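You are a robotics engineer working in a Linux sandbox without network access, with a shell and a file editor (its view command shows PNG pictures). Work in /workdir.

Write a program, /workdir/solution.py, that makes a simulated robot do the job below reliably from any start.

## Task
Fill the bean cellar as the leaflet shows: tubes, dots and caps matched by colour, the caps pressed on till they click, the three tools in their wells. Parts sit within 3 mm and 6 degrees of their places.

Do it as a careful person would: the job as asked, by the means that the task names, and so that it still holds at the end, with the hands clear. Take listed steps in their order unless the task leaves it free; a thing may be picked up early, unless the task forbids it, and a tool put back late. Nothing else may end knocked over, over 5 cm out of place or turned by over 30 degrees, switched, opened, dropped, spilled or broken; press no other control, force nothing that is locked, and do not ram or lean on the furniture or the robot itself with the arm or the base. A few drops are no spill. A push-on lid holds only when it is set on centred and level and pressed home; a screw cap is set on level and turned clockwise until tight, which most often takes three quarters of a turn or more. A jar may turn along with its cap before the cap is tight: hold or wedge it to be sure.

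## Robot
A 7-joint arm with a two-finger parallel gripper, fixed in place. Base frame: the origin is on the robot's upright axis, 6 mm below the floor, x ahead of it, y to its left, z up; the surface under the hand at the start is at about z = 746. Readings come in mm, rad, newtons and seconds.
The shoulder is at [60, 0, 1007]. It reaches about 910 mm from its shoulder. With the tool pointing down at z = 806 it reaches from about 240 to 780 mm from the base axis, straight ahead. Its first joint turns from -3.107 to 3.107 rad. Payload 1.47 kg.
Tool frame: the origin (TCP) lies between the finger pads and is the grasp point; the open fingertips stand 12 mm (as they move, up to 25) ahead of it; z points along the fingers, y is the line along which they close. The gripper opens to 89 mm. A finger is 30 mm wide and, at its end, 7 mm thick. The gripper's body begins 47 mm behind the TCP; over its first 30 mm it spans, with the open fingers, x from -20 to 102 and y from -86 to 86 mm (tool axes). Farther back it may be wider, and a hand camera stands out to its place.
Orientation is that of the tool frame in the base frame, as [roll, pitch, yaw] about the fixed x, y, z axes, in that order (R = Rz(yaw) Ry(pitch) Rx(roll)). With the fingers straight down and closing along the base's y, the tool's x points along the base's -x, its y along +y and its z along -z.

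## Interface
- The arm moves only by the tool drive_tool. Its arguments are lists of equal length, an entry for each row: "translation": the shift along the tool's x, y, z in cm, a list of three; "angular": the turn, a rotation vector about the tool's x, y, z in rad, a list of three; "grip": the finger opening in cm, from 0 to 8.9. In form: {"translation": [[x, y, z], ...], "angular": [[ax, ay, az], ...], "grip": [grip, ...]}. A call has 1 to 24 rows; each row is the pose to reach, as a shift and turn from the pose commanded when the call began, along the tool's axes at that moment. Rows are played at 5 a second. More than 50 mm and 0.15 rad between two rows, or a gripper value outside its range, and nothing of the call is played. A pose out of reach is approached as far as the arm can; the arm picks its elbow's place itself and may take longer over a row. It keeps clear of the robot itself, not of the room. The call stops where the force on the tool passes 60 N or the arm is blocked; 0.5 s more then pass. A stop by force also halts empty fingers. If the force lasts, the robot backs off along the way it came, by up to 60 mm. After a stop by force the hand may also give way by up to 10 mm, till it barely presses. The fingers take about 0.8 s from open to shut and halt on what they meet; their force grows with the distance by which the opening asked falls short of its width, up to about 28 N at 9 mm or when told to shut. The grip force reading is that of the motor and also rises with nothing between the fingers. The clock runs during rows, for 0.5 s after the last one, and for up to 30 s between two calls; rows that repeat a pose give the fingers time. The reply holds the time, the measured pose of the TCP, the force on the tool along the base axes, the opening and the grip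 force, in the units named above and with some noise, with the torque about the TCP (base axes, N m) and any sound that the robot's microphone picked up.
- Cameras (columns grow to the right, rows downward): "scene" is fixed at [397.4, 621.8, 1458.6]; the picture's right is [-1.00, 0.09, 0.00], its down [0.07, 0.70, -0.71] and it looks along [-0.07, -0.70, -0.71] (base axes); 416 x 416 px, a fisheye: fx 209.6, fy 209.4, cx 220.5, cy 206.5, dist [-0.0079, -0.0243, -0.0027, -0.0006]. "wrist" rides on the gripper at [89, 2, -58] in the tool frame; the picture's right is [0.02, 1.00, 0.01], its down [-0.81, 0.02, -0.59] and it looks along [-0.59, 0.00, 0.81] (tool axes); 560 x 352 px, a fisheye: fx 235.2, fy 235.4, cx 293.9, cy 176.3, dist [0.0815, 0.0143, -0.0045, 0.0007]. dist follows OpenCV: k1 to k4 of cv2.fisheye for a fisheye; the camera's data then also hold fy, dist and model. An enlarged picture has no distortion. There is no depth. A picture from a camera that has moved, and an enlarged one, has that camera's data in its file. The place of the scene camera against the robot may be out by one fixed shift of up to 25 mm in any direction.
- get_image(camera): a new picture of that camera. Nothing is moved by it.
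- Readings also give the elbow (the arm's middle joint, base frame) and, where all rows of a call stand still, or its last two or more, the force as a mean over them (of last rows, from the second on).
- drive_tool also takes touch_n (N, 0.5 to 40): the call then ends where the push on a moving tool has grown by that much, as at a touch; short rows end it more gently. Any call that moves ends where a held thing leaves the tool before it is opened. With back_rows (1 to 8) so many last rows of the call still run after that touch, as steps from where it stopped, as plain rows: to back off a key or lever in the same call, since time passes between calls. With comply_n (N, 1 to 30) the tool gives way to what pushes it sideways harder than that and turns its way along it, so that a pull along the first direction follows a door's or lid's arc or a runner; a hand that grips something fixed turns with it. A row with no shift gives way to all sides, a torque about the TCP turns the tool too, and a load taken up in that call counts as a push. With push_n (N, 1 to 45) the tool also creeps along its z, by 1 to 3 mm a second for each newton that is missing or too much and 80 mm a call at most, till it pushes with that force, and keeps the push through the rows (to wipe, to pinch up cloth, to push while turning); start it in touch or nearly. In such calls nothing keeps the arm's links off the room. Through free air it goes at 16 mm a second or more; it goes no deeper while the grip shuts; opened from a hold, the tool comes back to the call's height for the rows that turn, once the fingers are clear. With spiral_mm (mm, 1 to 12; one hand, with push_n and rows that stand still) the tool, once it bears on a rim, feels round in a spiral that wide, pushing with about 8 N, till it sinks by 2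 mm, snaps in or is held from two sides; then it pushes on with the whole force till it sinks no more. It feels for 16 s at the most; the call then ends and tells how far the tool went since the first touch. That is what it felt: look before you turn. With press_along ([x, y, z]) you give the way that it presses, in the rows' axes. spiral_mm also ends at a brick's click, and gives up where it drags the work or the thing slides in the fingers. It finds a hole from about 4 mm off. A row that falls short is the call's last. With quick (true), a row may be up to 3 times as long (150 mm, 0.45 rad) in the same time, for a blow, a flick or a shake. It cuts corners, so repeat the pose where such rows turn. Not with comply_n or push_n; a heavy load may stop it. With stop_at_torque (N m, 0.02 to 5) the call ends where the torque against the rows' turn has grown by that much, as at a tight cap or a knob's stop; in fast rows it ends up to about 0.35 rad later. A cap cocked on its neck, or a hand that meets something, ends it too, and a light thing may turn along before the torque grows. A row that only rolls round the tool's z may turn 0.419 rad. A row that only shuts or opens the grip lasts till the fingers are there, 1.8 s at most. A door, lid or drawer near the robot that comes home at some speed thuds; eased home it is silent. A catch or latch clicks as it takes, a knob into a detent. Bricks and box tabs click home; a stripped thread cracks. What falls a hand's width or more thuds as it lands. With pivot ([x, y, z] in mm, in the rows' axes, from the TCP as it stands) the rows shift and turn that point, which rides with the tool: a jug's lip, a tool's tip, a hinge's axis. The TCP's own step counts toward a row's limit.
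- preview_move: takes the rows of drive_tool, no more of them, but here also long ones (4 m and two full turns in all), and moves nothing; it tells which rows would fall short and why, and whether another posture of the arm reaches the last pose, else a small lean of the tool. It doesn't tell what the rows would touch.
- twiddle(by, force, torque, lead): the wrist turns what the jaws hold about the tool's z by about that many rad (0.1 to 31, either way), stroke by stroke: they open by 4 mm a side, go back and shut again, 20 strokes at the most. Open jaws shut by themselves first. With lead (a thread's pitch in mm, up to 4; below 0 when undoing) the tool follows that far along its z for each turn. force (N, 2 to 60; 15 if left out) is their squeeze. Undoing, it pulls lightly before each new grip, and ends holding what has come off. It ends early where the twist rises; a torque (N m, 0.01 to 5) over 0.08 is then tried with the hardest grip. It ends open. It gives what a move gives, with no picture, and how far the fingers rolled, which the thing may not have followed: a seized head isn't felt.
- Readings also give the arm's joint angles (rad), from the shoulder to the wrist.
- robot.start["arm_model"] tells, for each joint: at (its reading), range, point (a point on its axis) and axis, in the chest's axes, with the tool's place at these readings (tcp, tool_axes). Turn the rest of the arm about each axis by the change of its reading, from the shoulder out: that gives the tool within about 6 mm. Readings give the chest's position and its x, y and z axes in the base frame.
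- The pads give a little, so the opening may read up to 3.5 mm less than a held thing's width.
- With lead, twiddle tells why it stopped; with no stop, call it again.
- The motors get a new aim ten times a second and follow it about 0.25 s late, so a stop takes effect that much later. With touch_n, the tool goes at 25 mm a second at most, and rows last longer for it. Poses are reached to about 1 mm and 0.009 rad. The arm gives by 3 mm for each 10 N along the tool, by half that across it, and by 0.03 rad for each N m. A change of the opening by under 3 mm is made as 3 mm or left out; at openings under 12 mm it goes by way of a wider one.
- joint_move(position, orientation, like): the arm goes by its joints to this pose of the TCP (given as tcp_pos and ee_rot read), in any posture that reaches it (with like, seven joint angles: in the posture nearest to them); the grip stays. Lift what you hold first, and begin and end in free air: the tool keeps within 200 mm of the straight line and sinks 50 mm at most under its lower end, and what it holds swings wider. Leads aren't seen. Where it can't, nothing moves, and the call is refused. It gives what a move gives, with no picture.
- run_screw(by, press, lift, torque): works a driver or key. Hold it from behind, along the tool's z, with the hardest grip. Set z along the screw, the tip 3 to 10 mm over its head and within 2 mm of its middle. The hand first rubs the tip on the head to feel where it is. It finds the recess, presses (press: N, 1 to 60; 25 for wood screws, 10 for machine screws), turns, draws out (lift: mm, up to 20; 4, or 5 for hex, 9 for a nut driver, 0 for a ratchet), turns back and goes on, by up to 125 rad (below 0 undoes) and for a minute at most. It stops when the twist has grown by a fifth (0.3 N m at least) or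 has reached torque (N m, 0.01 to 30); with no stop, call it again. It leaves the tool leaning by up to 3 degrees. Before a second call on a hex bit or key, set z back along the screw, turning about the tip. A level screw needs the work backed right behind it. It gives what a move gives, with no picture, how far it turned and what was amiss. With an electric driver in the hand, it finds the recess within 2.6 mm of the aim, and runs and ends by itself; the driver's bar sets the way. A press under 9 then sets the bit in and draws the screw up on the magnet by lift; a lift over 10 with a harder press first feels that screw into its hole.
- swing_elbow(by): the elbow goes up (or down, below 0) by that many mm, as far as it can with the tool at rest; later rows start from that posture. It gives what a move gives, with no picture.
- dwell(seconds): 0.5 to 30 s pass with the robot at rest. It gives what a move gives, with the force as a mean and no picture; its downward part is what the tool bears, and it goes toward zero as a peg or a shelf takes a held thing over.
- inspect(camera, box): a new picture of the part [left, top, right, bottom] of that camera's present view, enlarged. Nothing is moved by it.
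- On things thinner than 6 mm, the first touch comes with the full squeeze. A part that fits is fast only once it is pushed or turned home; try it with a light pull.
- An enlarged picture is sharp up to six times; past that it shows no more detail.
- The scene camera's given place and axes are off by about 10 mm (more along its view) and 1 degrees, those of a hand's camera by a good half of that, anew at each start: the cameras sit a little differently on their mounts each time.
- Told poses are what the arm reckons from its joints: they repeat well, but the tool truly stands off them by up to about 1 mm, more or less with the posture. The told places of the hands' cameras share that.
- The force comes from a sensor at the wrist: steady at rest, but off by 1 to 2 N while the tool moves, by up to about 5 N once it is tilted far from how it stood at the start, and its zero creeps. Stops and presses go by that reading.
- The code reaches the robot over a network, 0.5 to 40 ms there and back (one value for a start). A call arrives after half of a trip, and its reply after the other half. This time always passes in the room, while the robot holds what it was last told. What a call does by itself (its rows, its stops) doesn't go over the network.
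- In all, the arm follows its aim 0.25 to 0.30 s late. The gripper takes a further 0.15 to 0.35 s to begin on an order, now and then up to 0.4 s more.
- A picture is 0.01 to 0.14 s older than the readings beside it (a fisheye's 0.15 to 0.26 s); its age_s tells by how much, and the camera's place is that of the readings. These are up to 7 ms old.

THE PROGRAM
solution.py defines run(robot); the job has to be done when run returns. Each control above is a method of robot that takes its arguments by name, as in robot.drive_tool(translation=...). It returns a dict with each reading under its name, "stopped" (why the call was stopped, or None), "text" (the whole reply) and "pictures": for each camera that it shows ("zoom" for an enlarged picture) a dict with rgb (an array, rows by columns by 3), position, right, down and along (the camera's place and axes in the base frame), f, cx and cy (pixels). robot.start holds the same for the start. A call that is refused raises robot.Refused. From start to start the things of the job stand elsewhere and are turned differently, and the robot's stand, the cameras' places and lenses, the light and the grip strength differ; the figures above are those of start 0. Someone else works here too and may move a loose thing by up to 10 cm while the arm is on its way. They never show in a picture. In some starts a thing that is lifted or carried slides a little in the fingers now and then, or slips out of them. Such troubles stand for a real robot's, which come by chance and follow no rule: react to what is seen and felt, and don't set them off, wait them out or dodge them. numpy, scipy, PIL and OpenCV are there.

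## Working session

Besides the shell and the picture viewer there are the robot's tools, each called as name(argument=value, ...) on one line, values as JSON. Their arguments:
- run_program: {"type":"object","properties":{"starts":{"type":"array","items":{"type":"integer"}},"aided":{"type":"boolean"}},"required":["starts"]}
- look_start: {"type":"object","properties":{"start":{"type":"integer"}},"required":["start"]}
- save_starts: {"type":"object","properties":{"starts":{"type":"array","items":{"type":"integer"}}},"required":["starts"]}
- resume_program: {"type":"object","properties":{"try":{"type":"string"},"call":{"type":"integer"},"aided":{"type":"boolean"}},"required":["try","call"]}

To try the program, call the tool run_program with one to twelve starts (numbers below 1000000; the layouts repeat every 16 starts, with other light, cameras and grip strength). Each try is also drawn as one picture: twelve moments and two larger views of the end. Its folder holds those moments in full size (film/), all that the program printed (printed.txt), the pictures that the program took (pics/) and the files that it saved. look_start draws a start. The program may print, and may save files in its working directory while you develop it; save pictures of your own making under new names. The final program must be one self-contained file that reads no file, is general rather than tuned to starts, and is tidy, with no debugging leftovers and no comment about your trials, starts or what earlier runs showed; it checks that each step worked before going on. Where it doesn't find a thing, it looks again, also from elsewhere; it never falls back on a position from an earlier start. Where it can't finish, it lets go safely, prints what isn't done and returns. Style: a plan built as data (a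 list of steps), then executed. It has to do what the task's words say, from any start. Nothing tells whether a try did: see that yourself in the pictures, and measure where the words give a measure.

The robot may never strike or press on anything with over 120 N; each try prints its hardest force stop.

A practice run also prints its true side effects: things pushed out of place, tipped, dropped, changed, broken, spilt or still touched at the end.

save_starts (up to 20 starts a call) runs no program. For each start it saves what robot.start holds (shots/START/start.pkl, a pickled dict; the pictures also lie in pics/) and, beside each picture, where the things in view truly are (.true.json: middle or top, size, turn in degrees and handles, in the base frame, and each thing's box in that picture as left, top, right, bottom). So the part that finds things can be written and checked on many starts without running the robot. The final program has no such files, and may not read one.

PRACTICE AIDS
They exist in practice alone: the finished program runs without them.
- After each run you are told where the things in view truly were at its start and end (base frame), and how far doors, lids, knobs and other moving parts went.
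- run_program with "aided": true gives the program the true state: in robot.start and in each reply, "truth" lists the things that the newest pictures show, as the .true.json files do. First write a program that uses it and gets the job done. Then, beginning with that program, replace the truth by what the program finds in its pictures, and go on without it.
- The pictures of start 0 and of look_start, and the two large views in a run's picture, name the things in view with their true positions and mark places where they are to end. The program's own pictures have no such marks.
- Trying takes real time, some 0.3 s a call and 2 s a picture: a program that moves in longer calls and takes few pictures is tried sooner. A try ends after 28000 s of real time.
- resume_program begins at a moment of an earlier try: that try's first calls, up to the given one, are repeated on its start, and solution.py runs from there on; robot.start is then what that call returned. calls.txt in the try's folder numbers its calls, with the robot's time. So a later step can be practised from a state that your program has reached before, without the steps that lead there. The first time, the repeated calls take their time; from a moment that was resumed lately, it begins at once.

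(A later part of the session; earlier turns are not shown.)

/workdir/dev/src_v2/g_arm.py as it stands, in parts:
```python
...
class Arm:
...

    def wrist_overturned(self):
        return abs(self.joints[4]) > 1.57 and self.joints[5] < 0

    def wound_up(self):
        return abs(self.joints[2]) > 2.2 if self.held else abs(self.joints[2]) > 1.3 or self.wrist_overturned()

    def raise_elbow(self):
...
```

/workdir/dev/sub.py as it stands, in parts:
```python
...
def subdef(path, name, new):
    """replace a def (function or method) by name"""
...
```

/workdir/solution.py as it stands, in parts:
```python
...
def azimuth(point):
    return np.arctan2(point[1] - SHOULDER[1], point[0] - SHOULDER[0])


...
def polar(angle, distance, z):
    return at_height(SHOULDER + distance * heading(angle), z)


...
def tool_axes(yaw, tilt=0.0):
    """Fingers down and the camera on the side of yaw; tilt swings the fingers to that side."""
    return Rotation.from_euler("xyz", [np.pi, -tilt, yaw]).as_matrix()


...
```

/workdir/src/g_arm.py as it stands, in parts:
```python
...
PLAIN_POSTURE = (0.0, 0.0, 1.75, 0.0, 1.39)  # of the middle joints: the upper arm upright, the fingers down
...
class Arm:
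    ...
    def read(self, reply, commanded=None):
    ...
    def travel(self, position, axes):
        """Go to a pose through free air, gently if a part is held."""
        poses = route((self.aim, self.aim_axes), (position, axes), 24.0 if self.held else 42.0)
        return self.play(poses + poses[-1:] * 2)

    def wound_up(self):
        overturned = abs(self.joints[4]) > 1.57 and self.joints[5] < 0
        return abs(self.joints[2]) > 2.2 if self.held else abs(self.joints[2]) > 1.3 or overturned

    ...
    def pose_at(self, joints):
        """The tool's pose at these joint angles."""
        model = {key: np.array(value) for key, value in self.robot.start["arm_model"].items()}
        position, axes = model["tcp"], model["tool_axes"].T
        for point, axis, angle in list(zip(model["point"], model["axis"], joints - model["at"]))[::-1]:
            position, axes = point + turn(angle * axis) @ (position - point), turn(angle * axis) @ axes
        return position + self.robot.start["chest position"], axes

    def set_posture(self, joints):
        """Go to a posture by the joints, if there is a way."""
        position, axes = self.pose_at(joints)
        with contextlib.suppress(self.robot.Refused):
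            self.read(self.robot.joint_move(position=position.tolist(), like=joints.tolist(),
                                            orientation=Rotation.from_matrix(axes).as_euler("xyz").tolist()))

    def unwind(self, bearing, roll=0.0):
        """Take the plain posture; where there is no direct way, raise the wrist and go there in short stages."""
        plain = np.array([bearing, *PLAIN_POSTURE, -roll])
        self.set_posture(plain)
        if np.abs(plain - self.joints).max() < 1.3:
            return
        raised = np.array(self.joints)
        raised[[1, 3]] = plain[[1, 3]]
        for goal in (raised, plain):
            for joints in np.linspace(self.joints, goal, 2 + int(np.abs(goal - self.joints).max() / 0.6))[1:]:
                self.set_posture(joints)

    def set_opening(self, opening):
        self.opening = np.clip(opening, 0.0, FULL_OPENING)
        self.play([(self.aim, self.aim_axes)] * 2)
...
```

```bash
cd /workdir && cat src/j_job.py
```

```text
# ---------------------------------------------------------------- doing the job


class Job:
    def __init__(self, robot):
        self.arm = Arm(robot)
        self.scene = Scene(self.arm)
        self.done, self.pressed = [], []
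        self.attempts = collections.Counter()
        self.holding = None  # the step whose part was taken last
        self.origin = None   # the pose at which it was taken
        self.tried = collections.defaultdict(list)  # step -> poses at which it was tried to take its part

    # -- taking a part

    def choose_pose(self, step, point, held_point, tilt, *openings):
        """The cost and the tool's axes of the best way to bring a point in the tool's axes to a point."""
        scene = self.scene
        surroundings = scene.surroundings(step, step.tube)
        watched = at_height(point, scene.block.top[2]) + np.outer((0, 15, 30), UP)
        options = []
        for yaw in scene.block.yaw + np.arange(24) * np.pi / 12:
            axes = tool_axes(yaw, tilt)
            position = point - axes @ held_point
            roll = abs(wrap(yaw - azimuth(position)))
            cost = surroundings.cost(position, axes, *openings) + roll + 4 * max(0, roll - 2.2)
            options.append((cost + 7 * scene.hidden((position, axes), watched, step, step.tube), axes))
        return min(options, key=lambda option: option[0])

    def choose_upright_pose(self, step, foot, held, width):
        """The same for standing a part of this width on a point; a hand that lies flat needs room to spare."""
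        tilt = upright_tilt(held)
        if abs(tilt) <= 0.75:
            return self.choose_pose(step, foot, held.foot, tilt, width + 10)
        if not -1.0 < tilt < 1.35:
            return np.inf, None
        cost, axes = self.choose_pose(step, foot, held.foot, tilt, width + 10, width - 8)
        return np.inf if abs(tilt) > 0.9 and cost > CRAMPED else cost, axes

    def placing_cost(self, step, held, width):
        """How awkward it is to get a part held like this to its place, if need be by way of a new grasp."""
        cost, _ = self.choose_upright_pose(step, self.scene.seat(step).foot, held, width)
        if np.isinf(cost) and step in self.scene.homes:
            cost = DETOUR + self.choose_upright_pose(step, self.scene.homes[step], held, width)[0]
        return min(cost, 2 * DETOUR)

    def choose_grasp(self, step):
        """The grasp that is best both where the part is and where it is to go; a cramped one is not hurried into."""
        body, surroundings = self.scene.bodies[step], self.scene.surroundings(step)
        placing, best, best_cost = {}, None, np.inf
        for grasp in grasps(body):
            if grasp.cost >= best_cost:
                break
            held, position = grasp.held(body), body.foot + grasp.offset
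            cost = surroundings.cost(position, grasp.axes, grasp.opening, grasp.width - 8)
            if cost > CRAMPED and self.attempts[step] <= 2:
                continue
            cost += grasp.cost + sum(30 * ramp(np.linalg.norm(place - position), 120, 0)
                                     for place, axes in self.tried[step] if abs(axes[:, 1] @ grasp.axes[:, 1]) > 0.96)
            if cost < best_cost:
                cost += 100 * max(0, self.scene.obscured(step, (position, grasp.axes)) - 0.2)
            hold = tuple(np.rint(held.foot))
            if cost < best_cost and hold not in placing:
                placing[hold] = self.placing_cost(step, held, grasp.width)
            if cost < best_cost and cost + placing[hold] < best_cost:
                best, best_cost = grasp, cost + placing[hold]
        if best is None:
            raise Trouble("there is no good way to take it")
        return best

    def reach_for(self, step, grasp):
        """Bring the open fingers round a part, looking at it on the way and once more there."""
        arm, scene = self.arm, self.scene
        body = scene.bodies[step]
        position = body.foot + grasp.offset
        lowest = (box_corners(hand_boxes(grasp.opening)) @ grasp.axes.T + position)[..., 2].min()
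        near = body.top + 12 - lowest
        far = max(scene.height(CLEAR_HEIGHT) - lowest, near)
        arm.rise(scene.height(TRAVEL_HEIGHT))
        arm.opening = grasp.opening
        scene.go_over(position + far * UP, grasp.axes)
        arm.feel_to(scene.sight(step).foot + grasp.offset + near * UP)
        body = scene.sight(step) if far > near + 30 else scene.bodies[step]
        arm.feel_to(body.foot + grasp.offset)
        if np.linalg.norm(scene.sight(step).middle - body.middle) > 3.5:
            raise Trouble("it has shifted")

    def take(self, step):
        arm, scene = self.arm, self.scene
        grasp = self.choose_grasp(step)
        self.tried[step].append((scene.bodies[step].foot + grasp.offset, grasp.axes))
        self.reach_for(step, grasp)
        body = scene.bodies.pop(step)
        scene.lost.pop(step, None)
        arm.set_opening(grasp.width - 12)
        if abs(arm.width - grasp.width + 1) > 4:
            arm.set_opening(grasp.opening)
            raise Trouble("the fingers did not close on it")
        if body.lean < 0.02:
            scene.homes.setdefault(step, body.foot)
        self.holding, self.origin, arm.clicked = step, (arm.position, arm.axes), False
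        arm.hold(body)
        arm.held = replace(arm.held, foot=arm.held.foot * (1, 0, 1), axis=unit(arm.held.axis * (1, 0, 1)))
        arm.line(arm.aim + 20 * UP, step=7.0)

    def gauge_held(self, view):
        """Measure how the part sits in the fingers, where it may have slid or swivelled."""
        arm, body = self.arm, self.arm.in_hand()
        across = unit(np.cross(body.axis, arm.axes[:, 1]))
        frame = np.column_stack([across, np.cross(body.axis, across), body.axis])
        kept, kept_match = refine(view, body, frame, np.array([0.5, 0.5, 0.15, 1.0, 1.5]), np.full(5, 0.01))
        slides = np.arange(6, body.shape.grip_from - body.shape.height + 6, -1.5)
        nudges = lattice(np.arange(-9, 9.1, 1.5), [0], slides, [0], np.arange(-24, 24.1, 2))
        slid, slid_match = measure(view, body, frame, nudges, np.array([5, 0.5, 10, 1.0, 10]))
        if max(kept_match, slid_match) < 0.28:
            raise Trouble("it does not show in the fingers")
        slide, swivel = np.linalg.norm(slid.middle - kept.middle), angle_between(slid.axis, kept.axis)
        doubt = min(0.004 * slide + 2 * max(swivel - 0.015, 0), 0.15) if slide > 1.2 else 0.1
        arm.hold(slid if slid_match > kept_match + doubt else kept)

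    # -- setting a part down

    def pose_for(self, foot, axes):
        """The pose near these axes at which the held part stands upright on a point."""
        axes = swing(axes @ self.arm.held.axis, UP) @ axes
        return foot - axes @ self.arm.held.foot, axes

    def mouth(self, step):
        """Where the part's foot is as it starts to go in or on."""
        if step.shape is CAP:
            return self.scene.bodies[step.tube].at(TUBE.height)
        return self.scene.seat(step).at(WELL_DEPTH)

    def depth(self, step):
        return self.mouth(step)[2] - self.arm.in_hand().foot[2]

    def hover(self, step):
        """Hold the part upright, high over its place."""
        arm, foot = self.arm, self.scene.seat(step).foot
        cost, axes = self.choose_upright_pose(step, foot, arm.held, arm.width)
        if not np.isfinite(cost):
            self.put_back()
            raise Trouble("held like this, there is no room for the hand at its place")
        self.scene.carry_over(*self.pose_for(foot, axes))

    def carry(self, step):
        """Bring the part to just over its place, after a look at both."""
        arm, scene = self.arm, self.scene
        self.hover(step)
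        self.gauge_held(arm.close_up(arm.in_hand().skin()))
        if not scene.follow_block(arm.close_up(scene.block.rim())):
            scene.refind_block()
        if step.shape is CAP and not scene.verify(step.tube):
            self.done.remove(step.tube)
            raise Trouble("its tube is not in place")
        self.hover(step)
        arm.line(*self.pose_for(at_height(self.mouth(step), scene.height(CLEAR_HEIGHT)), arm.aim_axes))
        arm.feel_to(*self.pose_for(self.mouth(step) + 8 * UP, arm.aim_axes))

    def line_up(self, step):
        """Measure the part and its place in one picture."""
        arm, scene = self.arm, self.scene
        around = at_height(self.mouth(step), scene.block.top[2]) + 55 * heading(np.arange(8) * np.pi / 4)
        view = arm.close_up(np.vstack([arm.in_hand().skin(), around]))
        self.gauge_held(view)
        if step.shape is not CAP:
            scene.follow_block(view)
            return
        tube = scene.bodies[step.tube]
        if not scene.shows_seated(step.tube, view):
            scene.bodies[step.tube] = tube

    def enter(self, step):
        """Tap at the mouth, and in a small ring round it, till the part goes in."""
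        arm = self.arm
        ring = heading(np.arctan2(arm.axes[1, 0], arm.axes[0, 0]) + np.array([3, 2, 4, 1, 5, 0]) * np.pi / 3)
        for count, offset in enumerate([np.zeros(3), *(0.8 * ring)]):
            if count % 3 == 0:
                self.line_up(step)
            arm.line(*self.pose_for(self.mouth(step) + offset + 2 * UP, arm.aim_axes))
            arm.line(arm.aim - 10 * UP, step=0.8, touch_n=5 if step.shape is CAP else 2.5)
            if self.depth(step) > 5.5:
                return
            arm.line(arm.aim + 2.5 * UP, rest=2)
        arm.line(*self.pose_for(self.mouth(step), arm.aim_axes))
        arm.play([(arm.aim, arm.aim_axes)] * 3, push_n=8, spiral_mm=4, press_along=(-UP @ arm.aim_axes).tolist())
        if self.depth(step) < 3:
            raise Trouble("it did not go in")

    def let_go(self):
        """Open the fingers a little and lift them clear; gives the part as it was left."""
        arm, body = self.arm, self.arm.in_hand()
        arm.held = None
        arm.set_opening(arm.width + 10)
        arm.rise(max(body.top + 55, self.scene.height(160)), step=15.0, rest=2)
        return body

    def place(self, step):
        arm, scene = self.arm, self.scene
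        self.carry(step)
        self.enter(step)
        full = self.mouth(step)[2] - scene.seat(step).foot[2]
        arm.line(arm.aim - (full - self.depth(step) + 6) * UP, step=1.5, touch_n=8 if step.shape is CAP else 4)
        if self.depth(step) < full / 2:
            raise Trouble("it stuck on the way in")
        self.let_go()
        if not scene.verify(step):
            raise Trouble("it does not sit in its place")
        if arm.clicked:
            self.pressed.append(step)

    def set_down(self, position, axes):
        """Lower the held part from over a pose till it bears on something, and leave it there."""
        arm, scene = self.arm, self.scene
        scene.carry_over(position, axes)
        if arm.line(position + 8 * UP, step=5.0, touch_n=3):
            arm.line(position - 30 * UP, step=1.0, touch_n=2)
        scene.bodies[self.holding] = self.let_go()

    def rests(self, step):
        """The ways to leave a part for a while, the best first: its lean and the spots that it may rest on."""
        scene = self.scene
        board = scene.height(BOARD_HEIGHT)
        own = [scene.homes[step]] if step in scene.homes else []
        wells = [at_height(home, board) for other, home in scene.homes.items()
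                 if home[2] > scene.height(2.5) and (other.shape is not CAP or step.shape is not CAP)]
        wells += list(scene.block.point(WELLS))
        on_side = np.pi / 2 - step.shape.lying_slope / 2
        on_head = [at_height(home, board) for home in own if step.shape.max_lean == np.pi]
        return (0.0, own), (on_side, wells), (on_side + 0.2, wells), (1.85, wells), (np.pi, on_head)

    def resting_pose(self, lean, spots):
        """The best pose at which the held part rests so on one of the spots and can be taken anew, or None."""
        held, opening = self.arm.held, self.arm.width + 10
        surroundings = self.scene.surroundings()
        tilt = upright_tilt(held) - np.sign(upright_tilt(held)) * lean
        best, best_cost = None, np.inf if abs(tilt) < 1.4 else -np.inf
        for spot, yaw in itertools.product(spots, np.arange(24) * np.pi / 12):
            axes = tool_axes(yaw, tilt)
            body = held.moved(axes, 0.0)
            position = spot - at_height(body.at(0.375 * body.shape.height), body.bottom)
            near = surroundings.points[surroundings.points[:, 2] > spot[2] + 1]
            gap = cdist((body.skin() + position)[:, :2], near[:, :2]).min(initial=45)
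            cost = surroundings.cost(position, axes, opening) + abs(wrap(yaw - azimuth(spot))) - gap / 2
            if body.slant > LEAN_LIMIT:
                from_head = tool_axes(np.arctan2(-body.axis[1], -body.axis[0]), 0.8)
                cost += min(surroundings.cost(position, from_head, opening), 60)
            if gap > 2 and cost < best_cost:
                best, best_cost = (position, axes), cost
        return best

    def put_back(self):
        """Put the held part down so that it can be taken anew; at worst, as it was taken."""
        poses = itertools.starmap(self.resting_pose, self.rests(self.holding))
        self.set_down(*next(filter(None, poses), self.origin))

    def press(self, step):
        """Press a cap with the shut fingers, harder and harder till it clicks."""
        arm, top = self.arm, self.scene.bodies[step].at(CAP.height)
        for tilt in (0.0, 0.1, 0.2, 0.3, 0.45):
            fingertip = np.array([-13.0 if tilt else 0.0, 0.0, fingertip_reach(0.0)])
            cost, axes = self.choose_pose(step, top, fingertip, tilt, 0.0)
            if np.isfinite(cost):
                break
        position = top - axes @ fingertip
        self.scene.go_over(position + 20 * UP, axes)
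        arm.set_opening(0.0)
        arm.clicked = False
        if arm.line(position - 8 * UP, step=2.0, touch_n=4):
            del self.scene.bodies[step]
            raise Trouble("the fingers did not meet the cap")
        spot = arm.position
        while not arm.clicked and arm.force[2] < PRESS_FORCE and spot[2] - arm.aim[2] < 45:
            easing = at_height(spot - arm.position + 0.3 * arm.force, 0.0)
            if not arm.line(arm.aim + easing - (5 if arm.force[2] < 36 else 2.5) * UP, step=2.5):
                break
        arm.line(spot)
        arm.rise(position[2] + 40)
        if not arm.clicked:
            raise Trouble("it did not click")
        self.pressed.append(step)

    # -- the steps

    def perform(self, step):
        """One attempt at a step, from wherever its part now is."""
        arm, scene = self.arm, self.scene
        if arm.held and (self.holding != step or self.attempts[step] % 2 == 1):
            self.put_back()
        if not arm.held and (step not in scene.bodies or self.attempts[step] > 1):
            scene.seek(step)
            scene.refind_block()
        if not arm.held and not scene.seated(step):
            self.take(step)
        if arm.held:
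            self.place(step)
        if step.shape is CAP and step not in self.pressed:
            self.press(step)
        self.done.append(step)

    def look_over(self):
        """Look at every part once more; a step whose part has left its place is taken up again."""
        scene = self.scene
        scene.refind_block()
        block = scene.block
        side = min(block.yaw - np.pi / 2, block.yaw + np.pi / 2, key=lambda yaw: abs(wrap(yaw - azimuth(block.top))))
        scene.go_over(at_height(block.top + 50 * heading(side), scene.height(190)), tool_axes(side))
        self.done = list(filter(scene.verify, self.done))

    def withdraw(self):
        """Put down what is still held and lift the hand clear."""
        if self.arm.held:
            self.put_back()
        self.arm.rise(self.scene.height(TRAVEL_HEIGHT + 40))

    def attempt(self, label, action, *arguments):
        """Run an action; tells whether it went without trouble."""
        try:
            action(*arguments)
        except (Trouble, self.arm.robot.Refused) as trouble:
            print(f"{label}: {trouble}")
            return False
        return True

    def remaining(self):
        return [step for step in PLAN if step not in self.done]

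    def next_step(self):
        """A step of the first open stage; one that has failed twice waits till the others have had their turn."""
        for stage in STAGES:
            steps = [step for step in stage if step in self.remaining()]
            if steps:
                step = min(steps, key=lambda step: self.attempts[step] // 2)
                return step if self.attempts[step] < MAX_ATTEMPTS else None
        return None

    def work(self):
        for look in (self.scene.study_block, self.scene.survey):
            if not any(self.attempt("first look", look) for _ in range(3)):
                return
        while step := self.next_step():
            self.attempts[step] += 1
            self.attempt(step, self.perform, step)
            if not self.remaining():
                self.attempt("last look", self.look_over)


def run(robot):
    job = Job(robot)
    job.work()
    job.attempt("withdrawing", job.withdraw)
    left = job.remaining()
    print("Not done: " + ", ".join(map(str, left)) if left else "The bean cellar is filled.")
```

```bash
cd /workdir && cat src/h_grasp.py; cat dev/mk.sh; ls dev; ls tries 2>/dev/null | tail -5; ls
```

```text
# ---------------------------------------------------------------- grasps

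TRAVEL_HEIGHT = 230.0   # of the TCP over the table
LEAN_LIMIT = 0.3        # a part that leans less than this stands, upright or on its head
UPRIGHT_TILTS = (0.0, 0.1, -0.15, 0.2, 0.3, 0.4, 0.5, 0.6, 0.7)
EDGE_TILTS = (0.12, -0.12)  # for a hold with the pads' edges, where a part stands close by another
LYING_TILTS = (-0.4, -0.25, 0.0, 0.3, 0.6, 0.8, 0.95)
INVERTED_TILTS = {0.95: 0, 0.8: 10, 0.65: 25, -0.4: 40, 0.0: 70}  # with their costs
SWIVELS = (0.0, 0.35, -0.35)  # of the hand round a lying part
ROLLS = np.arange(-2.4, 2.41, 0.15)


@dataclass(frozen=True, eq=False)
class Grasp:
    """How to take a part."""
    axes: np.ndarray    # of the tool
    offset: np.ndarray  # of the TCP from the part's foot
    width: float        # of the part between the pads
    opening: float      # of the fingers on their way to it
    cost: float

    def held(self, body):
        """The part in the tool's axes."""
        return replace(body, foot=-self.offset @ self.axes, axis=body.axis @ self.axes)


def upright_grasp(body, yaw, tilt):
    axes = body.frame @ tool_axes(yaw, tilt)
    width = body.scale * body.shape.width
    tips = body.scale * body.shape.grip_from
    aside = np.clip((body.scale * body.shape.grip_at - tips) * np.sin(tilt), -8, 8)
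    if tilt in EDGE_TILTS:
        aside = -9 * np.sign(tilt)
    elif body.shape is CAP:
        aside = np.clip(40 * tilt, -6, 6)
    tips += 15 * abs(np.sin(tilt)) - aside * np.sin(tilt)
    return axes, tips * body.axis - axes @ (-aside, 0.0, fingertip_reach(width)), width


def fallen_grasp(body, height, axes):
    """The pads' lower corners go past the axis at this height, as far as the ground allows."""
    width = 2 * body.scale * body.shape.radius_at(height + np.array([-4, 0, 4])).max()
    steep, aslant = -axes[2, 2], axes[2, 0]
    depth = min(body.at(height)[2] - body.bottom - 2.5 - (width / 2 + 11) * abs(axes[2, 1]), body.shape.height / 2)
    bite = np.clip(depth / (steep + abs(aslant)), 3, 10)
    aside = (15 - bite) * np.clip(aslant / 0.25, -1, 1)
    return axes, body.at(height) - body.foot - axes @ (-aside, 0.0, fingertip_reach(width) - bite), width


def grasps(body):
    """The ways to take a part as it stands or lies, the plainest first."""
    bearing = azimuth(body.foot)
    if body.lean < LEAN_LIMIT:
        ways = [(upright_grasp(body, bearing + roll, tilt), abs(roll) + 30 * abs(tilt) + 25 * (tilt in EDGE_TILTS))
                for roll in ROLLS for tilt in UPRIGHT_TILTS + EDGE_TILTS]
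    elif body.lean > np.pi - LEAN_LIMIT:
        height, frame = min(14, body.shape.height / 3), swing(UP, -body.axis)
        ways = [(fallen_grasp(body, height, frame @ tool_axes(bearing + roll, tilt)), 3 * abs(roll) + cost)
                for roll in ROLLS for tilt, cost in INVERTED_TILTS.items()]
    else:
        along = np.arctan2(body.axis[1], body.axis[0])
        ways = [(fallen_grasp(body, height, turn(swivel * body.axis) @ tool_axes(yaw, tilt)),
                 10 * abs(tilt) + 4 * rank + 45 * abs(swivel))
                for rank, height in enumerate(body.shape.grip_lying)
                for yaw, tilt, swivel in itertools.product((along, along + np.pi), LYING_TILTS, SWIVELS)]
    return sorted((Grasp(axes, offset, width, width + 2 * gap, cost + 1.5 * (7 - gap))
                   for (axes, offset, width), cost in ways for gap in (7.0, 4.0)), key=lambda grasp: grasp.cost)


def upright_tilt(held):
    """The tool's tilt at which a held part stands upright."""
    return np.arctan2(held.axis[0], -held.axis[2])


class Surroundings:
    """What the hand has to keep clear of: the table with its boards, and points on things."""

    def __init__(self, table_z, points):
        self.table_z, self.points = table_z, points

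    def room(self, position, axes, opening):
        """The least distance of hand and forearm from anything, on the straight way down to a pose."""
        boxes = hand_boxes(opening)
        corners = box_corners(boxes) @ axes.T + position
        low, high = corners.min((0, 1)) - 10, corners.max((0, 1)) + 10
        near = self.points[np.all((self.points > low) & (self.points < high), 1)]
        local = (near - position - np.array([0, 15, 30, 50])[:, None, None] * UP) @ axes
        hand_room = box_distance(local, boxes).min(initial=corners[8:, :, 2].min() - self.table_z - 5)
        bone = forearm(position, axes)
        arm_room = min(cdist(bone, self.points).min(), bone[0, 2] - self.table_z - 20) - FOREARM_RADIUS
        return min(hand_room, arm_room)

    def cost(self, position, axes, *openings):
        """How awkward a pose is; endless where it is out of reach or the hand would hit something."""
        if not all(within_reach(at_height(position, z), axes) for z in (position[2], self.table_z + TRAVEL_HEIGHT)):
            return np.inf
        room = min(self.room(position, axes, opening) for opening in openings)
        return 5 * max(0, 4 - room) + max(0, 10 - room) if room > -4 else np.inf


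#!/bin/bash
cd /workdir
if [ "$1" = final ]; then cat src/*.py > solution.py; else cat src/*.py dev/dbg.py $1 > solution.py; fi
python3 -m py_compile solution.py && wc -l solution.py
_cat.py
base0.py
c14.npy
capbias.py
capsets.py
dbg.py
drops.py
exp1.py
exp2.py
exp3.py
exp4.py
exp5.py
exp6.py
final_v1.py
fits.pkl
geo1.py
geo2.py
geo3.py
geo4.py
geo5.py
leaf.py
leaf2.py
leaf3.py
leafrun.py
lib.py
mk.sh
mos.py
scanlib.py
showfit.py
showraw.py
src_v1
src_v2
stations.py
stress.py
sub.py
t1.py
t10.py
t11.py
t12.py
t13.py
t14.py
t15.py
t16.py
t17.py
t18.py
t19.py
t2.py
t20.py
t21.py
t21s.py
t22.py
t23.py
t3.py
t4.py
t5.py
t6.py
t7.py
t8.py
t9.py
tm.sh
tr.sh
__pycache__
dev
pics
runs
shots
solution.py
src
start0
```

```bash
cd /workdir && cat dev/exp6.py; ls runs | tail -8; for r in runs/031* runs/032*; do echo == $r; cat $r/printed.txt | cut -c1-220 | head -60; done; cat dev/dbg.py | head -60
```

```text
def run(robot):
    st = dict(robot.start); st["pictures"] = robot.get_image(camera="wrist")["pictures"]
    if "arm_model" not in st: st["arm_model"] = MODEL
    class R:
        start = st; Refused = robot.Refused
        def __getattr__(s, n):
            def f(**k):
                try: r = getattr(robot, n)(**k)
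                except robot.Refused as e: print('refused', np.round(k.get('like', 0), 1), e); raise
                print(n, np.round(r['tcp_pos']), np.round(r['joint angles'], 1), np.round(k.get('like', 0), 1), r['clock'], r['stopped'])
                return r
            return f
    arm = Arm(R()); print(arm.joints, arm.position, arm.pose_at(np.array(arm.joints))[0].round(), np.abs(arm.pose_at(np.array(arm.joints))[1] - arm.axes).max())
    arm.unwind(1.2, 0.5)
MODEL = {'at': [1.16274, -0.26791, -0.64158, 2.15461, -0.17104, 1.20794, -2.53893], 'range': [[-3.05433, 3.05433], [-2.02458, 2.05949], [-3.05433, 3.05433], [-0.05236, 3.15905], [-3.05433, 3.05433], [-1.65806, 3.10669], [-3.05433, 3.05433]], 'point': [[60.0, 0.0, 0.0], [60.0, 0.0, 0.0], [29.2, -71.2, 282.5], [74.2, -46.4, 293.7], [368.4, 138.6, 243.7], [368.4, 138.6, 243.7], [431.2, 181.5, 146.7]], 'axis': [[0.0, 0.0, 1.0], [-0.9179, 0.3968, 0.0], [-0.1051, -0.243, 0.9643], [-0.5063, 0.8477, 0.1585], [0.7721, 0.5274, -0.3546], [-0.5643, 0.8256, -0.0007], [0.0008, -0.0003, -1.0]], 'slides': [False, False, False, False, False, False, False], 'tcp': [431.3, 181.4, -3.1], 'tool_axes': [[-1.0, 0.0031, -0.0008], [0.0031, 1.0, -0.0003], [0.0008, -0.0003, -1.0]]}
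029_start171
029_start172
030_start161
030_start162
030_start167
030_start169
031_start167
032_start150
== runs/031_start167
[-1.398, -1.22, 2.279, 0.852, 3.063, -1.66, -1.21] [261.8 426.  925.7] [262. 426. 926.] 0.0018224429040829548
refused [ 1.2  0.   0.   1.8  0.   1.4 -0.5] it found no way there; nothing moved
joint_move [ 272.  362. 1024.] [-1.4 -0.8  2.2  1.2  3.1 -1.6 -1.2] [-1.4 -0.8  2.3  1.2  3.1 -1.7 -1.2] 135.3 None
joint_move [ 266.  279. 1080.] [-1.4 -0.4  2.3  1.5  3.1 -1.7 -1.2] [-1.4 -0.4  2.3  1.5  3.1 -1.7 -1.2] 136.5 None
joint_move [ 242.  192. 1097.] [-1.3  0.   2.2  1.8  3.1 -1.7 -1.2] [-1.4  0.   2.3  1.8  3.1 -1.7 -1.2] 137.7 None
joint_move [ 410.  234. 1098.] [-1.2  0.   2.1  1.8  2.6 -1.1 -1.1] [-0.9  0.   1.8  1.8  2.6 -1.1 -1.1] 139.0 None
refused [-0.5  0.   1.5  1.8  2.  -0.6 -1. ] it found no way there; nothing moved
refused [-0.1  0.   1.1  1.8  1.5 -0.1 -0.8] it found no way there; nothing moved
refused [ 0.4  0.   0.7  1.8  1.   0.4 -0.7] it found no way there; nothing moved
refused [ 0.8  0.   0.4  1.8  0.5  0.9 -0.6] it found no way there; nothing moved
refused [ 1.2  0.   0.   1.8  0.   1.4 -0.5] it found no way there; nothing moved
== runs/032_start150
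[3.06, 0.759, -2.21, 2.78, 0.581, 0.415, 0.188] [377.9 236.  946.2] [377. 237. 946.] 0.002393251751490133
refused [ 1.2  0.   0.   1.8  0.   1.4 -0.5] it found no way there; nothing moved
joint_move [ 405.  422. 1077.] [ 3.   0.4 -2.1  2.2  0.7  0.4  0.1] [ 3.1  0.4 -2.2  2.3  0.6  0.4  0.2] 91.4 None
joint_move [ 478.  500. 1246.] [ 2.9  0.  -2.   1.7  0.6  0.4  0.2] [ 3.1  0.  -2.2  1.8  0.6  0.4  0.2] 92.9 None
joint_move [ 399.  528. 1192.] [ 2.9 -0.  -1.9  1.7  0.4  0.7  0. ] [ 2.5  0.  -1.5  1.7  0.4  0.7  0. ] 94.4 None
joint_move [ 328.  524. 1140.] [ 2.8 -0.  -1.8  1.7  0.3  0.9 -0.2] [ 2.   0.  -1.   1.7  0.3  0.9 -0.2] 96.3 None
joint_move [ 272.  495. 1097.] [ 2.8 -0.  -1.7  1.7  0.1  1.2 -0.3] [ 1.6  0.  -0.5  1.7  0.1  1.1 -0.3] 98.5 None
joint_move [ 234.  447. 1069.] [ 2.8 -0.  -1.6  1.7 -0.   1.4 -0.5] [ 1.2  0.   0.   1.8  0.   1.4 -0.5] 101.4 None


# ======== practice harness (not part of the final program)
import pickle as _pk, traceback as _tb, time as _time
_G = dict(job=None, truth={}, fits=[], scans=[], n=0, clock=0., step=None, ev=[], taps=0, stack=[], drops={}, skip=[], low={}, press=[])
_f = open('trace.txt', 'w')
np.set_printoptions(precision=1, suppress=True, linewidth=200)
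def _log(*a): print('[%d %.0fs]' % (_G['n'], _G['clock']), *a, file=_f, flush=True)
def _ev(t): _G['ev'].append('%d:%s' % (_G['n'], t))
def _name(step):
    return {'tube': '%s bean tube' % step.colour, 'cap': '%s tube cap' % step.colour, 'funnel': 'bean funnel', 'mister': 'bean mister', 'brush': 'grinder brush'}[step.shape.name]
def _tr(step):
    t = _G['truth'].get(_name(step)) if step else None
    return '' if not t else 'T%s/%s' % (np.array(t['centre']).astype(int), t['tilt'])
_enc = lambda b: (b.shape.name, b.scale, b.foot, b.axis, b.hue) if isinstance(b, Body) else ('block', b.top, b.yaw, b.scale)
_pic = lambda view: {k: v for k, v in view.picture.items() if k not in ('rgb', 'covered')}
class _Spy:
    def __init__(s, r): s.r = r; s.start = r.start; s.Refused = r.Refused; s.rng = np.random.default_rng(int(abs(sum(r.start['tcp_pos'])) * 10 + r.start['pictures']['wrist']['f'] * 100))
    def drop(s, kw):
        n = len(kw['grip']); k = int(s.rng.integers(1, n - 4)); g = kw['grip'][0]
        s.r.drive_tool(translation=kw['translation'][:k + 4], angular=kw['angular'][:k + 4], grip=[g] * k + [min(8.9, g + 2.5)] * 4); _G['n'] += 1
        _ev('DROP')
        return s.r.drive_tool(translation=[[0, 0, 0]] * 2, angular=[[0, 0, 0]] * 2, grip=[g] * 2)
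    def __getattr__(s, name):
        def call(**kw):
            _G['n'] += 1
            try:
                if name == 'drive_tool' and _G['stack'][-2:] == ['hover', 'go'] and abs(kw['translation'][-1][0]) + abs(kw['translation'][-1][1]) + abs(kw['translation'][-1][2]) > 3 and len(kw['grip']) > 3 and (len(kw['grip']) > 7 or s.rng.random() < .3) and _G['drops'].get(str(_G['step']), 0) > 0:
                    _G['drops'][str(_G['step'])] -= 1; r = s.drop(kw)
                else: r = getattr(s.r, name)(**kw)
            except Exception as e: _log(name, 'REFUSED', e); _ev('REFUSED ' + name); _G['n'] -= 1; raise
            seen = {t['name']: t for t in r.get('truth') or []}
            for k, t in seen.items():
                o = _G.setdefault('last', {}).get(k); j = _G['job']
                if o and np.linalg.norm(np.subtract(o['centre'], t['centre'])) > 4 and not (j.arm.held and k == _name(j.holding)):
                    _log('MOVED', k, o['centre'], t['centre'], t['tilt'], 'tcp was', j.arm.position)
                _G['last'][k] = t
            _G['truth'] = seen
            for p in r.get('pictures', {}).values(): p['n'] = _G['n']
            if 'tcp_pos' in r:
                _G['clock'] = r['clock']
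                extra = [l[:110] for l in r['text'].split('\n') if not l.startswith(('clock', 'tcp_pos', 'ee_rot', 'contact_f', 'mean f', 'wrist_t', 'grip_w', 'finger_f', 'joint', 'elbow', 'chest', 'hardest', 'stops so'))]
                extra = [l.replace('the force on the tool changed by as much as was asked', 'TOUCH').split('; the commanded')[0] for l in extra]
                _log('  ', name[:1], len(kw.get('grip', [])), *['%s%s' % (k[0], v) for k, v in kw.items() if k.endswith(('_n', '_mm'))], np.array(r['tcp_pos']), 'F', np.array(r['contact_force']).round().astype(int), 'w', r['grip_width'], 'J', np.array(r['joint angles'])[[1, 2, 4, 5, 6]], *extra, _tr(_G['step']))
                if name == 'joint_move': _ev('jm')
                if name == 'swing_elbow': _G['sw'] = _G.get('sw', 0) + 1
                if abs(r['joint angles'][4]) > 1.57 and r['joint angles'][5] < 0 and not _G.get('flip'): _ev('FLIP')
                _G['flip'] = abs(r['joint angles'][4]) > 1.57 and r['joint angles'][5] < 0
                for l in extra:
                    if 'TOUCH' not in l and l != 'heard: snap': _ev(l[:50])
                    if l == 'heard: snap': _G['press'].append(round(max(r['contact_force'][2], _G['job'].arm.force[2])))
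            return r
        return call
def _hook(owner, name, after=None, quiet=False):
    old = globals()[name] if owner is None else getattr(owner, name, None)
    if old is None: return
    def new(*a, **k):
        if owner is Job:
            _G['job'] = a[0]
            if name == 'perform': _G['step'] = a[1]
```

```bash
cd /workdir && python3 - <<'E'
import sys; sys.path.insert(0,'dev')
from sub import *
subdef('src/g_arm.py','wound_up','''    def wrist_overturned(self):
        return abs(self.joints[4]) > 1.57 and self.joints[5] < 0

    def wound_up(self):
        return abs(self.joints[2]) > 2.2 if self.held else abs(self.joints[2]) > 1.3 or self.wrist_overturned()
''')
subdef('src/g_arm.py','set_posture','''    def set_posture(self, joints):
        """Go to a posture by the joints; tells whether there was a way."""
        position, axes = self.pose_at(joints)
        try:
            self.read(self.robot.joint_move(position=position.tolist(), like=joints.tolist(),
                                            orientation=Rotation.from_matrix(axes).as_euler("xyz").tolist()))
        except self.robot.Refused:
            return False
        return True
''')
subdef('src/g_arm.py','unwind','''    def unwind(self, bearing, roll=0.0):
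        """Take the plain posture, if need be by way of poses that are farther from the joints' ends."""
        plain = np.array([bearing, *PLAIN_POSTURE, -roll])
        if not self.wrist_overturned() and self.set_posture(plain):
            return
        raised = np.array(self.joints)
        raised[[1, 3]] = plain[[1, 3]]
        for joints in np.linspace(self.joints, raised, 4)[1:]:
            self.set_posture(joints)
        tilt = 1.3 if self.wrist_overturned() else 0.3  # an overturned wrist only turns back with the fingers raised
        way = azimuth(self.aim) - 0.13 * self.joints[0]
        self.travel(polar(way, 560, self.pose_at(plain)[0][2]), tool_axes(way, tilt))
        self.set_posture(plain)
''')
E
sed -n 130,190p src/g_arm.py; cat src/*.py dev/exp6.py > solution.py
```

```text
    def rise(self, z, **options):
        return self.aim[2] >= z or self.line(at_height(self.aim, z), **options)

    def travel(self, position, axes):
        """Go to a pose through free air, gently if a part is held."""
        poses = route((self.aim, self.aim_axes), (position, axes), 24.0 if self.held else 42.0)
        return self.play(poses + poses[-1:] * 2)

    def wrist_overturned(self):
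        return abs(self.joints[4]) > 1.57 and self.joints[5] < 0

    def wound_up(self):
        return abs(self.joints[2]) > 2.2 if self.held else abs(self.joints[2]) > 1.3 or self.wrist_overturned()

    def raise_elbow(self):
        """An elbow that has sunk to one side winds the shoulder up when the arm reaches out or draws in."""
        if 0.55 < abs(self.joints[2]) < 1.45:
            with contextlib.suppress(self.robot.Refused):
                self.read(self.robot.swing_elbow(by=300))

    def pose_at(self, joints):
        """The tool's pose at these joint angles."""
        model = {key: np.array(value) for key, value in self.robot.start["arm_model"].items()}
        position, axes = model["tcp"], model["tool_axes"].T
        for point, axis, angle in list(zip(model["point"], model["axis"], joints - model["at"]))[::-1]:
            position, axes = point + turn(angle * axis) @ (position - point), turn(angle * axis) @ axes
        return position + self.robot.start["chest position"], axes

    def set_posture(self, joints):
        """Go to a posture by the joints; tells whether there was a way."""
        position, axes = self.pose_at(joints)
        try:
            self.read(self.robot.joint_move(position=position.tolist(), like=joints.tolist(),
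                                            orientation=Rotation.from_matrix(axes).as_euler("xyz").tolist()))
        except self.robot.Refused:
            return False
        return True

    def unwind(self, bearing, roll=0.0):
        """Take the plain posture, if need be by way of poses that are farther from the joints' ends."""
        plain = np.array([bearing, *PLAIN_POSTURE, -roll])
        if not self.wrist_overturned() and self.set_posture(plain):
            return
        raised = np.array(self.joints)
        raised[[1, 3]] = plain[[1, 3]]
        for joints in np.linspace(self.joints, raised, 4)[1:]:
            self.set_posture(joints)
        tilt = 1.3 if self.wrist_overturned() else 0.3  # an overturned wrist only turns back with the fingers raised
        way = azimuth(self.aim) - 0.13 * self.joints[0]
        self.travel(polar(way, 560, self.pose_at(plain)[0][2]), tool_axes(way, tilt))
        self.set_posture(plain)

    def set_opening(self, opening):
        self.opening = np.clip(opening, 0.0, FULL_OPENING)
        self.play([(self.aim, self.aim_axes)] * 2)

    def eye_at(self, position, axes):
        return position + axes @ self.camera_place

    def facing_pose(self, target, axes, distance):
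```

resume_program(try="030_start167", call=69)

```text
start 167: the program ran to its end; ended at 147 s after 7 calls; force stops 0; side effects: none; picture: runs/033_start167/film.png
truly, at the start (base frame, mm): bean cellar block middle [478.0, 323.0, 761.0], turned -58.0 degrees; red bean tube middle [620.0, 35.0, 789.0], turned -172.0 degrees; orange bean tube middle [551.0, 137.0, 789.0], turned -172.0 degrees; yellow bean tube middle [190.0, 635.0, 784.0], turned -128.0 degrees; green bean tube middle [586.0, 86.0, 789.0], turned -14.0 degrees; blue bean tube middle [675.0, 72.0, 789.0], turned 53.0 degrees; purple bean tube middle [641.0, 123.0, 789.0], turned -37.0 degrees; bean funnel middle [266.0, 517.0, 775.0], turned -3.0 degrees; bean mister middle [484.0, 75.0, 782.0], turned -61.0 degrees; grinder brush middle [537.0, -4.0, 787.0], turned -40.0 degrees; red tube cap middle [199.0, 439.0, 766.0], turned 146.0 degrees; orange tube cap middle [227.0, 344.0, 766.0], turned 178.0 degrees; green tube cap middle [239.0, 404.0, 766.0], turned 134.0 degrees; purple tube cap middle [188.0, 393.0, 766.0], turned 15.0 degrees; bean tube board middle [570.0, 75.0, 750.0], turned -56.0 degrees; bean cellar leaflet middle [649.0, 513.0, 875.0], turned -55.0 degrees
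truly, at the end (base frame, mm): bean cellar block middle [478.0, 323.0, 761.0], turned -58.0 degrees; red bean tube middle [620.0, 35.0, 789.0], turned -172.0 degrees; orange bean tube middle [551.0, 137.0, 789.0], turned -172.0 degrees; yellow bean tube middle [190.0, 635.0, 784.0], turned -128.0 degrees; green bean tube middle [586.0, 86.0, 789.0], turned -14.0 degrees; blue bean tube middle [675.0, 72.0, 789.0], turned 53.0 degrees; purple bean tube middle [641.0, 123.0, 789.0], turned -37.0 degrees; bean funnel middle [266.0, 517.0, 775.0], turned -3.0 degrees; bean mister middle [484.0, 75.0, 782.0], turned -61.0 degrees; grinder brush middle [537.0, -4.0, 787.0], turned -40.0 degrees; red tube cap middle [230.0, 268.0, 751.0], turned -87.0 degrees; orange tube cap middle [227.0, 344.0, 766.0], turned 178.0 degrees; yellow tube cap middle [134.0, 435.0, 766.0], turned -43.0 degrees; green tube cap middle [239.0, 404.0, 766.0], turned 134.0 degrees; blue tube cap middle [138.0, 484.0, 766.0], turned -164.0 degrees; purple tube cap middle [188.0, 393.0, 766.0], turned 15.0 degrees
[-1.398, -1.22, 2.279, 0.852, 3.063, -1.66, -1.21] [261.8 426.  925.7] [262. 426. 926.] 0.0018224429040829548
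joint_move [ 273.  362. 1024.] [-1.4 -0.8  2.3  1.2  3.1 -1.7 -1.2] [-1.4 -0.8  2.3  1.2  3.1 -1.7 -1.2] 135.3 None
joint_move [ 266.  278. 1080.] [-1.4 -0.4  2.3  1.5  3.1 -1.7 -1.2] [-1.4 -0.4  2.3  1.5  3.1 -1.7 -1.2] 136.5 None
joint_move [ 242.  192. 1097.] [-1.4  0.   2.3  1.8  3.1 -1.7 -1.2] [-1.4  0.   2.3  1.8  3.1 -1.7 -1.2] 137.7 None
drive_tool [ 365.  470. 1068.] [-1.1  0.   2.1  2.6  0.1 -0.7 -0.1] 0 143.1 None
drive_tool [ 367.  469. 1069.] [-1.1  0.   2.1  2.6  0.  -0.7 -0.1] 0 143.8 None
joint_move [ 233.  447. 1069.] [ 0.2  0.   1.   1.7  0.   1.4 -0.5] [ 1.2  0.   0.   1.8  0.   1.4 -0.5] 147.1 None
```

resume_program(try="026_start150", call=47)

```text
start 150: the program ran to its end; ended at 102 s after 7 calls; force stops 0; side effects: none; picture: runs/034_start150/film.png
truly, at the start (base frame, mm): bean cellar block middle [480.0, 198.0, 757.0], turned -4.0 degrees; red bean tube middle [851.0, 117.0, 786.0], turned 17.0 degrees; orange bean tube middle [199.0, 503.0, 781.0], turned 123.0 degrees; yellow bean tube middle [254.0, 568.0, 781.0], turned -135.0 degrees; green bean tube middle [809.0, 62.0, 786.0], turned -145.0 degrees; blue bean tube middle [757.0, 100.0, 786.0], turned -90.0 degrees; purple bean tube middle [799.0, 156.0, 786.0], turned 98.0 degrees; bean funnel middle [341.0, 467.0, 772.0], turned 49.0 degrees; bean mister middle [706.0, 139.0, 779.0], turned 159.0 degrees; grinder brush middle [740.0, -5.0, 784.0], turned -71.0 degrees; red tube cap middle [347.0, 339.0, 762.0], turned 137.0 degrees; orange tube cap middle [316.0, 282.0, 762.0], turned -60.0 degrees; yellow tube cap middle [221.0, 409.0, 762.0], turned -46.0 degrees; green tube cap middle [246.0, 315.0, 762.0], turned 38.0 degrees; blue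 tube cap middle [299.0, 383.0, 762.0], turned 180.0 degrees; purple tube cap middle [178.0, 349.0, 762.0], turned -108.0 degrees
truly, at the end (base frame, mm): bean cellar block middle [480.0, 198.0, 757.0], turned -4.0 degrees; red bean tube middle [417.0, 528.0, 752.0], turned -89.0 degrees; orange bean tube middle [199.0, 503.0, 781.0], turned 123.0 degrees; yellow bean tube middle [254.0, 568.0, 781.0], turned -135.0 degrees; green bean tube middle [809.0, 62.0, 786.0], turned -145.0 degrees; blue bean tube middle [757.0, 100.0, 786.0], turned -90.0 degrees; purple bean tube middle [799.0, 156.0, 786.0], turned 98.0 degrees; bean funnel middle [341.0, 467.0, 772.0], turned 49.0 degrees; bean mister middle [706.0, 139.0, 779.0], turned 159.0 degrees; grinder brush middle [740.0, -5.0, 784.0], turned -71.0 degrees; red tube cap middle [347.0, 339.0, 762.0], turned 137.0 degrees; orange tube cap middle [316.0, 282.0, 762.0], turned -60.0 degrees; yellow tube cap middle [221.0, 409.0, 762.0], turned -46.0 degrees; green tube cap middle [246.0, 315.0, 762.0], turned 38.0 degrees; blue tube cap middle [299.0, 383.0, 762.0], turned 180.0 degrees; purple tube cap middle [178.0, 349.0, 762.0], turned -108.0 degrees
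[3.06, 0.759, -2.21, 2.78, 0.581, 0.415, 0.188] [377.9 236.  946.2] [377. 237. 946.] 0.002393251751490133
refused [ 1.2  0.   0.   1.8  0.   1.4 -0.5] it found no way there; nothing moved
joint_move [ 393.  370. 1027.] [ 3.   0.5 -2.2  2.4  0.6  0.4  0.1] [ 3.1  0.5 -2.2  2.4  0.6  0.4  0.2] 91.9 None
joint_move [ 421.  461. 1131.] [ 2.9  0.3 -2.1  2.1  0.7  0.5  0.1] [ 3.1  0.3 -2.2  2.1  0.6  0.4  0.2] 93.0 None
joint_move [ 477.  500. 1245.] [ 2.9  0.  -2.   1.8  0.6  0.4  0.2] [ 3.1  0.  -2.2  1.8  0.6  0.4  0.2] 94.2 None
drive_tool [ 551.  269. 1068.] [ 2.6 -0.1 -2.1  1.8 -0.1  1.   0.1] 0 99.0 None
joint_move [ 233.  448. 1068.] [ 1.5 -0.  -0.3  1.8  0.   1.4 -0.5] [ 1.2  0.   0.   1.8  0.   1.4 -0.5] 102.0 None
```

```bash
cd /workdir && for r in runs/0{0,1,2}*_start*; do if grep -q "slipped out" $r/printed.txt 2>/dev/null && ! grep -q DROP $r/printed.txt; then echo "$r: $(grep -h 'slipped out' $r/printed.txt | cut -c1-60 | head -3 | tr '\n' ';')"; fi; done; sed -n 1,75p src/d_shapes.py; cat src/bw_hand.py
```

```text
runs/009_start6:     raise Trouble("it slipped out of the fingers");<run_path>.Trouble: it slipped out of the fingers;done 12 missed taps 17 real 894 202:the tool went since the ;
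runs/013_start53: purple cap: it slipped out of the fingers;
runs/014_start17: brush: it slipped out of the fingers;
runs/014_start28: red tube: it slipped out of the fingers;
runs/016_start107: green cap: it slipped out of the fingers;
runs/017_start111: blue cap: it slipped out of the fingers;
runs/029_start169: funnel: it slipped out of the fingers;
# ---------------------------------------------------------------- the parts


@dataclass(frozen=True)
class Shape:
    """A round part at scale 1; heights count from its foot."""
    name: str
    profile: tuple      # (height, radius) from foot to top
    rings: tuple        # (height, radius) of the edges that run round it
    sides: tuple        # spans of height over which its flanks show
    paints: tuple       # (height, radius, look) of telling spots
    grip_from: float    # height that the fingertips reach down to
    grip_at: float      # height at which the pads bear
    grip_lying: tuple   # such heights for when it lies on its side, the best first
    lying_slope: float = 0.0
    roughness: float = 0.3  # how far its true edges may stray from these
    fair_match: float = 0.42  # of its outline; chance edges stay under it
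    max_lean: float = 2.2  # more for a part that can come to rest on its head
    tinted: tuple = ()  # (height, radius) of spots that have the part's own colour
    shaded: tuple = ()  # heights of some light spots and, last, of a black one

    @property
    def height(self):
        return self.profile[-1][0]

    @property
    def width(self):
        return 2 * max(r for _, r in self.profile)

    def radius_at(self, height):
        return np.interp(height, *zip(*self.profile), left=-1, right=-1)


TUBE = Shape("tube", ((0, 15.0), (88, 15.0)),
             rings=((0, 14.0), (40, 15.2), (64, 15.2), (87.7, 15.0), (88.2, 13.55)), sides=((3, 86),),
             paints=((52, 15, "vivid"), (76, 0, "dark")), grip_from=54, grip_at=71,
             grip_lying=(60, 71, 82, 48, 32, 18, 6), tinted=((43, 15), (61, 15)))
CAP = Shape("cap", ((0, 17.9), (12, 17.9), (16.5, 16.25), (18, 0.1)),
            rings=((0.2, 17.9), (0, 16.2), (0.9, 15.25), (16.45, 16.22)), sides=((1, 12),),
            paints=((17, 10, "vivid"), (17, -10, "vivid")), grip_from=2.5, grip_at=8, grip_lying=(8,),
            fair_match=0.63, max_lean=np.pi, tinted=((9, 8), (9, -8)))
FUNNEL = Shape("funnel", ((0, 9.5), (28, 9.5), (50, 25.0), (60, 25.0)),
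               rings=((0, 9.5), (50, 25.0), (60, 25.0), (60.1, 24.2)), sides=((2, 27), (51, 59)),
               paints=((60, 10, "grey"), (60, -14, "grey")), grip_from=36, grip_at=55, grip_lying=(55, 12),
               lying_slope=0.3, max_lean=np.pi)
MISTER = Shape("mister", ((0, 10.0), (1.5, 11.0), (50, 11.0), (52.5, 9.0), (52.6, 7.5), (64, 7.5), (64.1, 5.4),
                          (73, 5.4), (74, 4.9)),
               rings=((1.5, 11.0), (50, 11.0), (64, 7.45), (74, 4.7)), sides=((3, 48), (65, 73)),
               paints=((32, 6, "pale"), (69, 0, "dark")), grip_from=34, grip_at=42,
               grip_lying=(42, 30, 18, 6), shaded=(20, 42, 58, 69))
BRUSH = Shape("brush", ((0, 6.95), (50, 6.95), (50.1, 7.4), (62, 7.4), (62.1, 7.05), (77, 10.0), (84, 9.9)),
              rings=((0, 6.95), (50, 7.4), (62, 7.3), (84, 9.6)), sides=((2, 49), (51, 61), (64, 76), (78, 83)),
              paints=((80, 0, "dark"), (72, 3, "dark"), (45, 3, "warm")), grip_from=46, grip_at=80,
              grip_lying=(50, 80, 36, 20, 6), roughness=0.48, shaded=(20, 34, 44, 68))


@dataclass(frozen=True, eq=False)
class Body:
    """A shape at a place; foot and axis may also hold many trial places."""
    shape: Shape
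    scale: float
    foot: np.ndarray
    axis: np.ndarray = field(default_factory=UP.copy)
    hue: float = None

    def at(self, height):
        return self.foot + self.scale * height * self.axis

    @property
    def middle(self):
        return self.at(self.shape.height / 2)

    @property
    def lean(self):
        return angle_between(self.axis, UP)
# ---------------------------------------------------------------- the hand's bulk


def fingertip_reach(opening):
    """How far the fingertips stand ahead of the TCP; they swing on 55 mm links."""
    return np.sqrt(55.0 ** 2 - (opening / 2 - 9.0) ** 2) - 30.0


def hand_boxes(opening):
    """Boxes (low corner, high corner; tool axes) that hold the fingers, the body and the camera."""
    tip, pad = fingertip_reach(opening), opening / 2
    finger = [((-15, pad, tip - 20), (15, pad + 8, tip)),
              ((-16, pad, tip - 42), (16, pad + 15, tip - 20)),
              ((-20, pad, tip - 60), (20, pad + 28, tip - 42)),
              ((-20, pad, -110), (20, pad + 45, tip - 60))]
    mirrored = [((x0, -y1, z0), (x1, -y0, z1)) for (x0, y0, z0), (x1, y1, z1) in finger]
    body = [((-22, -60, -77), (22, 60, -47)), ((-65, -65, -260), (45, 65, -77)),
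            ((68, -32, -115), (114, 32, -44))]
    return np.array(finger + mirrored + body, float)


def box_corners(boxes):
    return np.array([list(itertools.product(*box.T)) for box in boxes])


def box_distance(points, boxes):
    """Each point's distance from the nearest box, below 0 inside it."""
    outside = np.maximum(boxes[:, 0] - points[..., None, :], points[..., None, :] - boxes[:, 1])
    return (np.linalg.norm(np.maximum(outside, 0), axis=-1) + np.minimum(outside.max(-1), 0)).min(-1)


def fingers_hide(view, points):
    """Whether a finger stands between the points and the camera."""
    position, axes, opening = view.picture["hand"]
    eye = (view.eye - position) @ axes
    ways = (points - view.eye) @ axes + 1e-9
    cuts = (hand_boxes(opening + 1.5)[:8] - eye) / ways[:, None, None]
    enter, leave = cuts.min(2).max(2), cuts.max(2).min(2)
    return np.any((enter < leave) & (enter > 0) & (enter < 1), 1)
```

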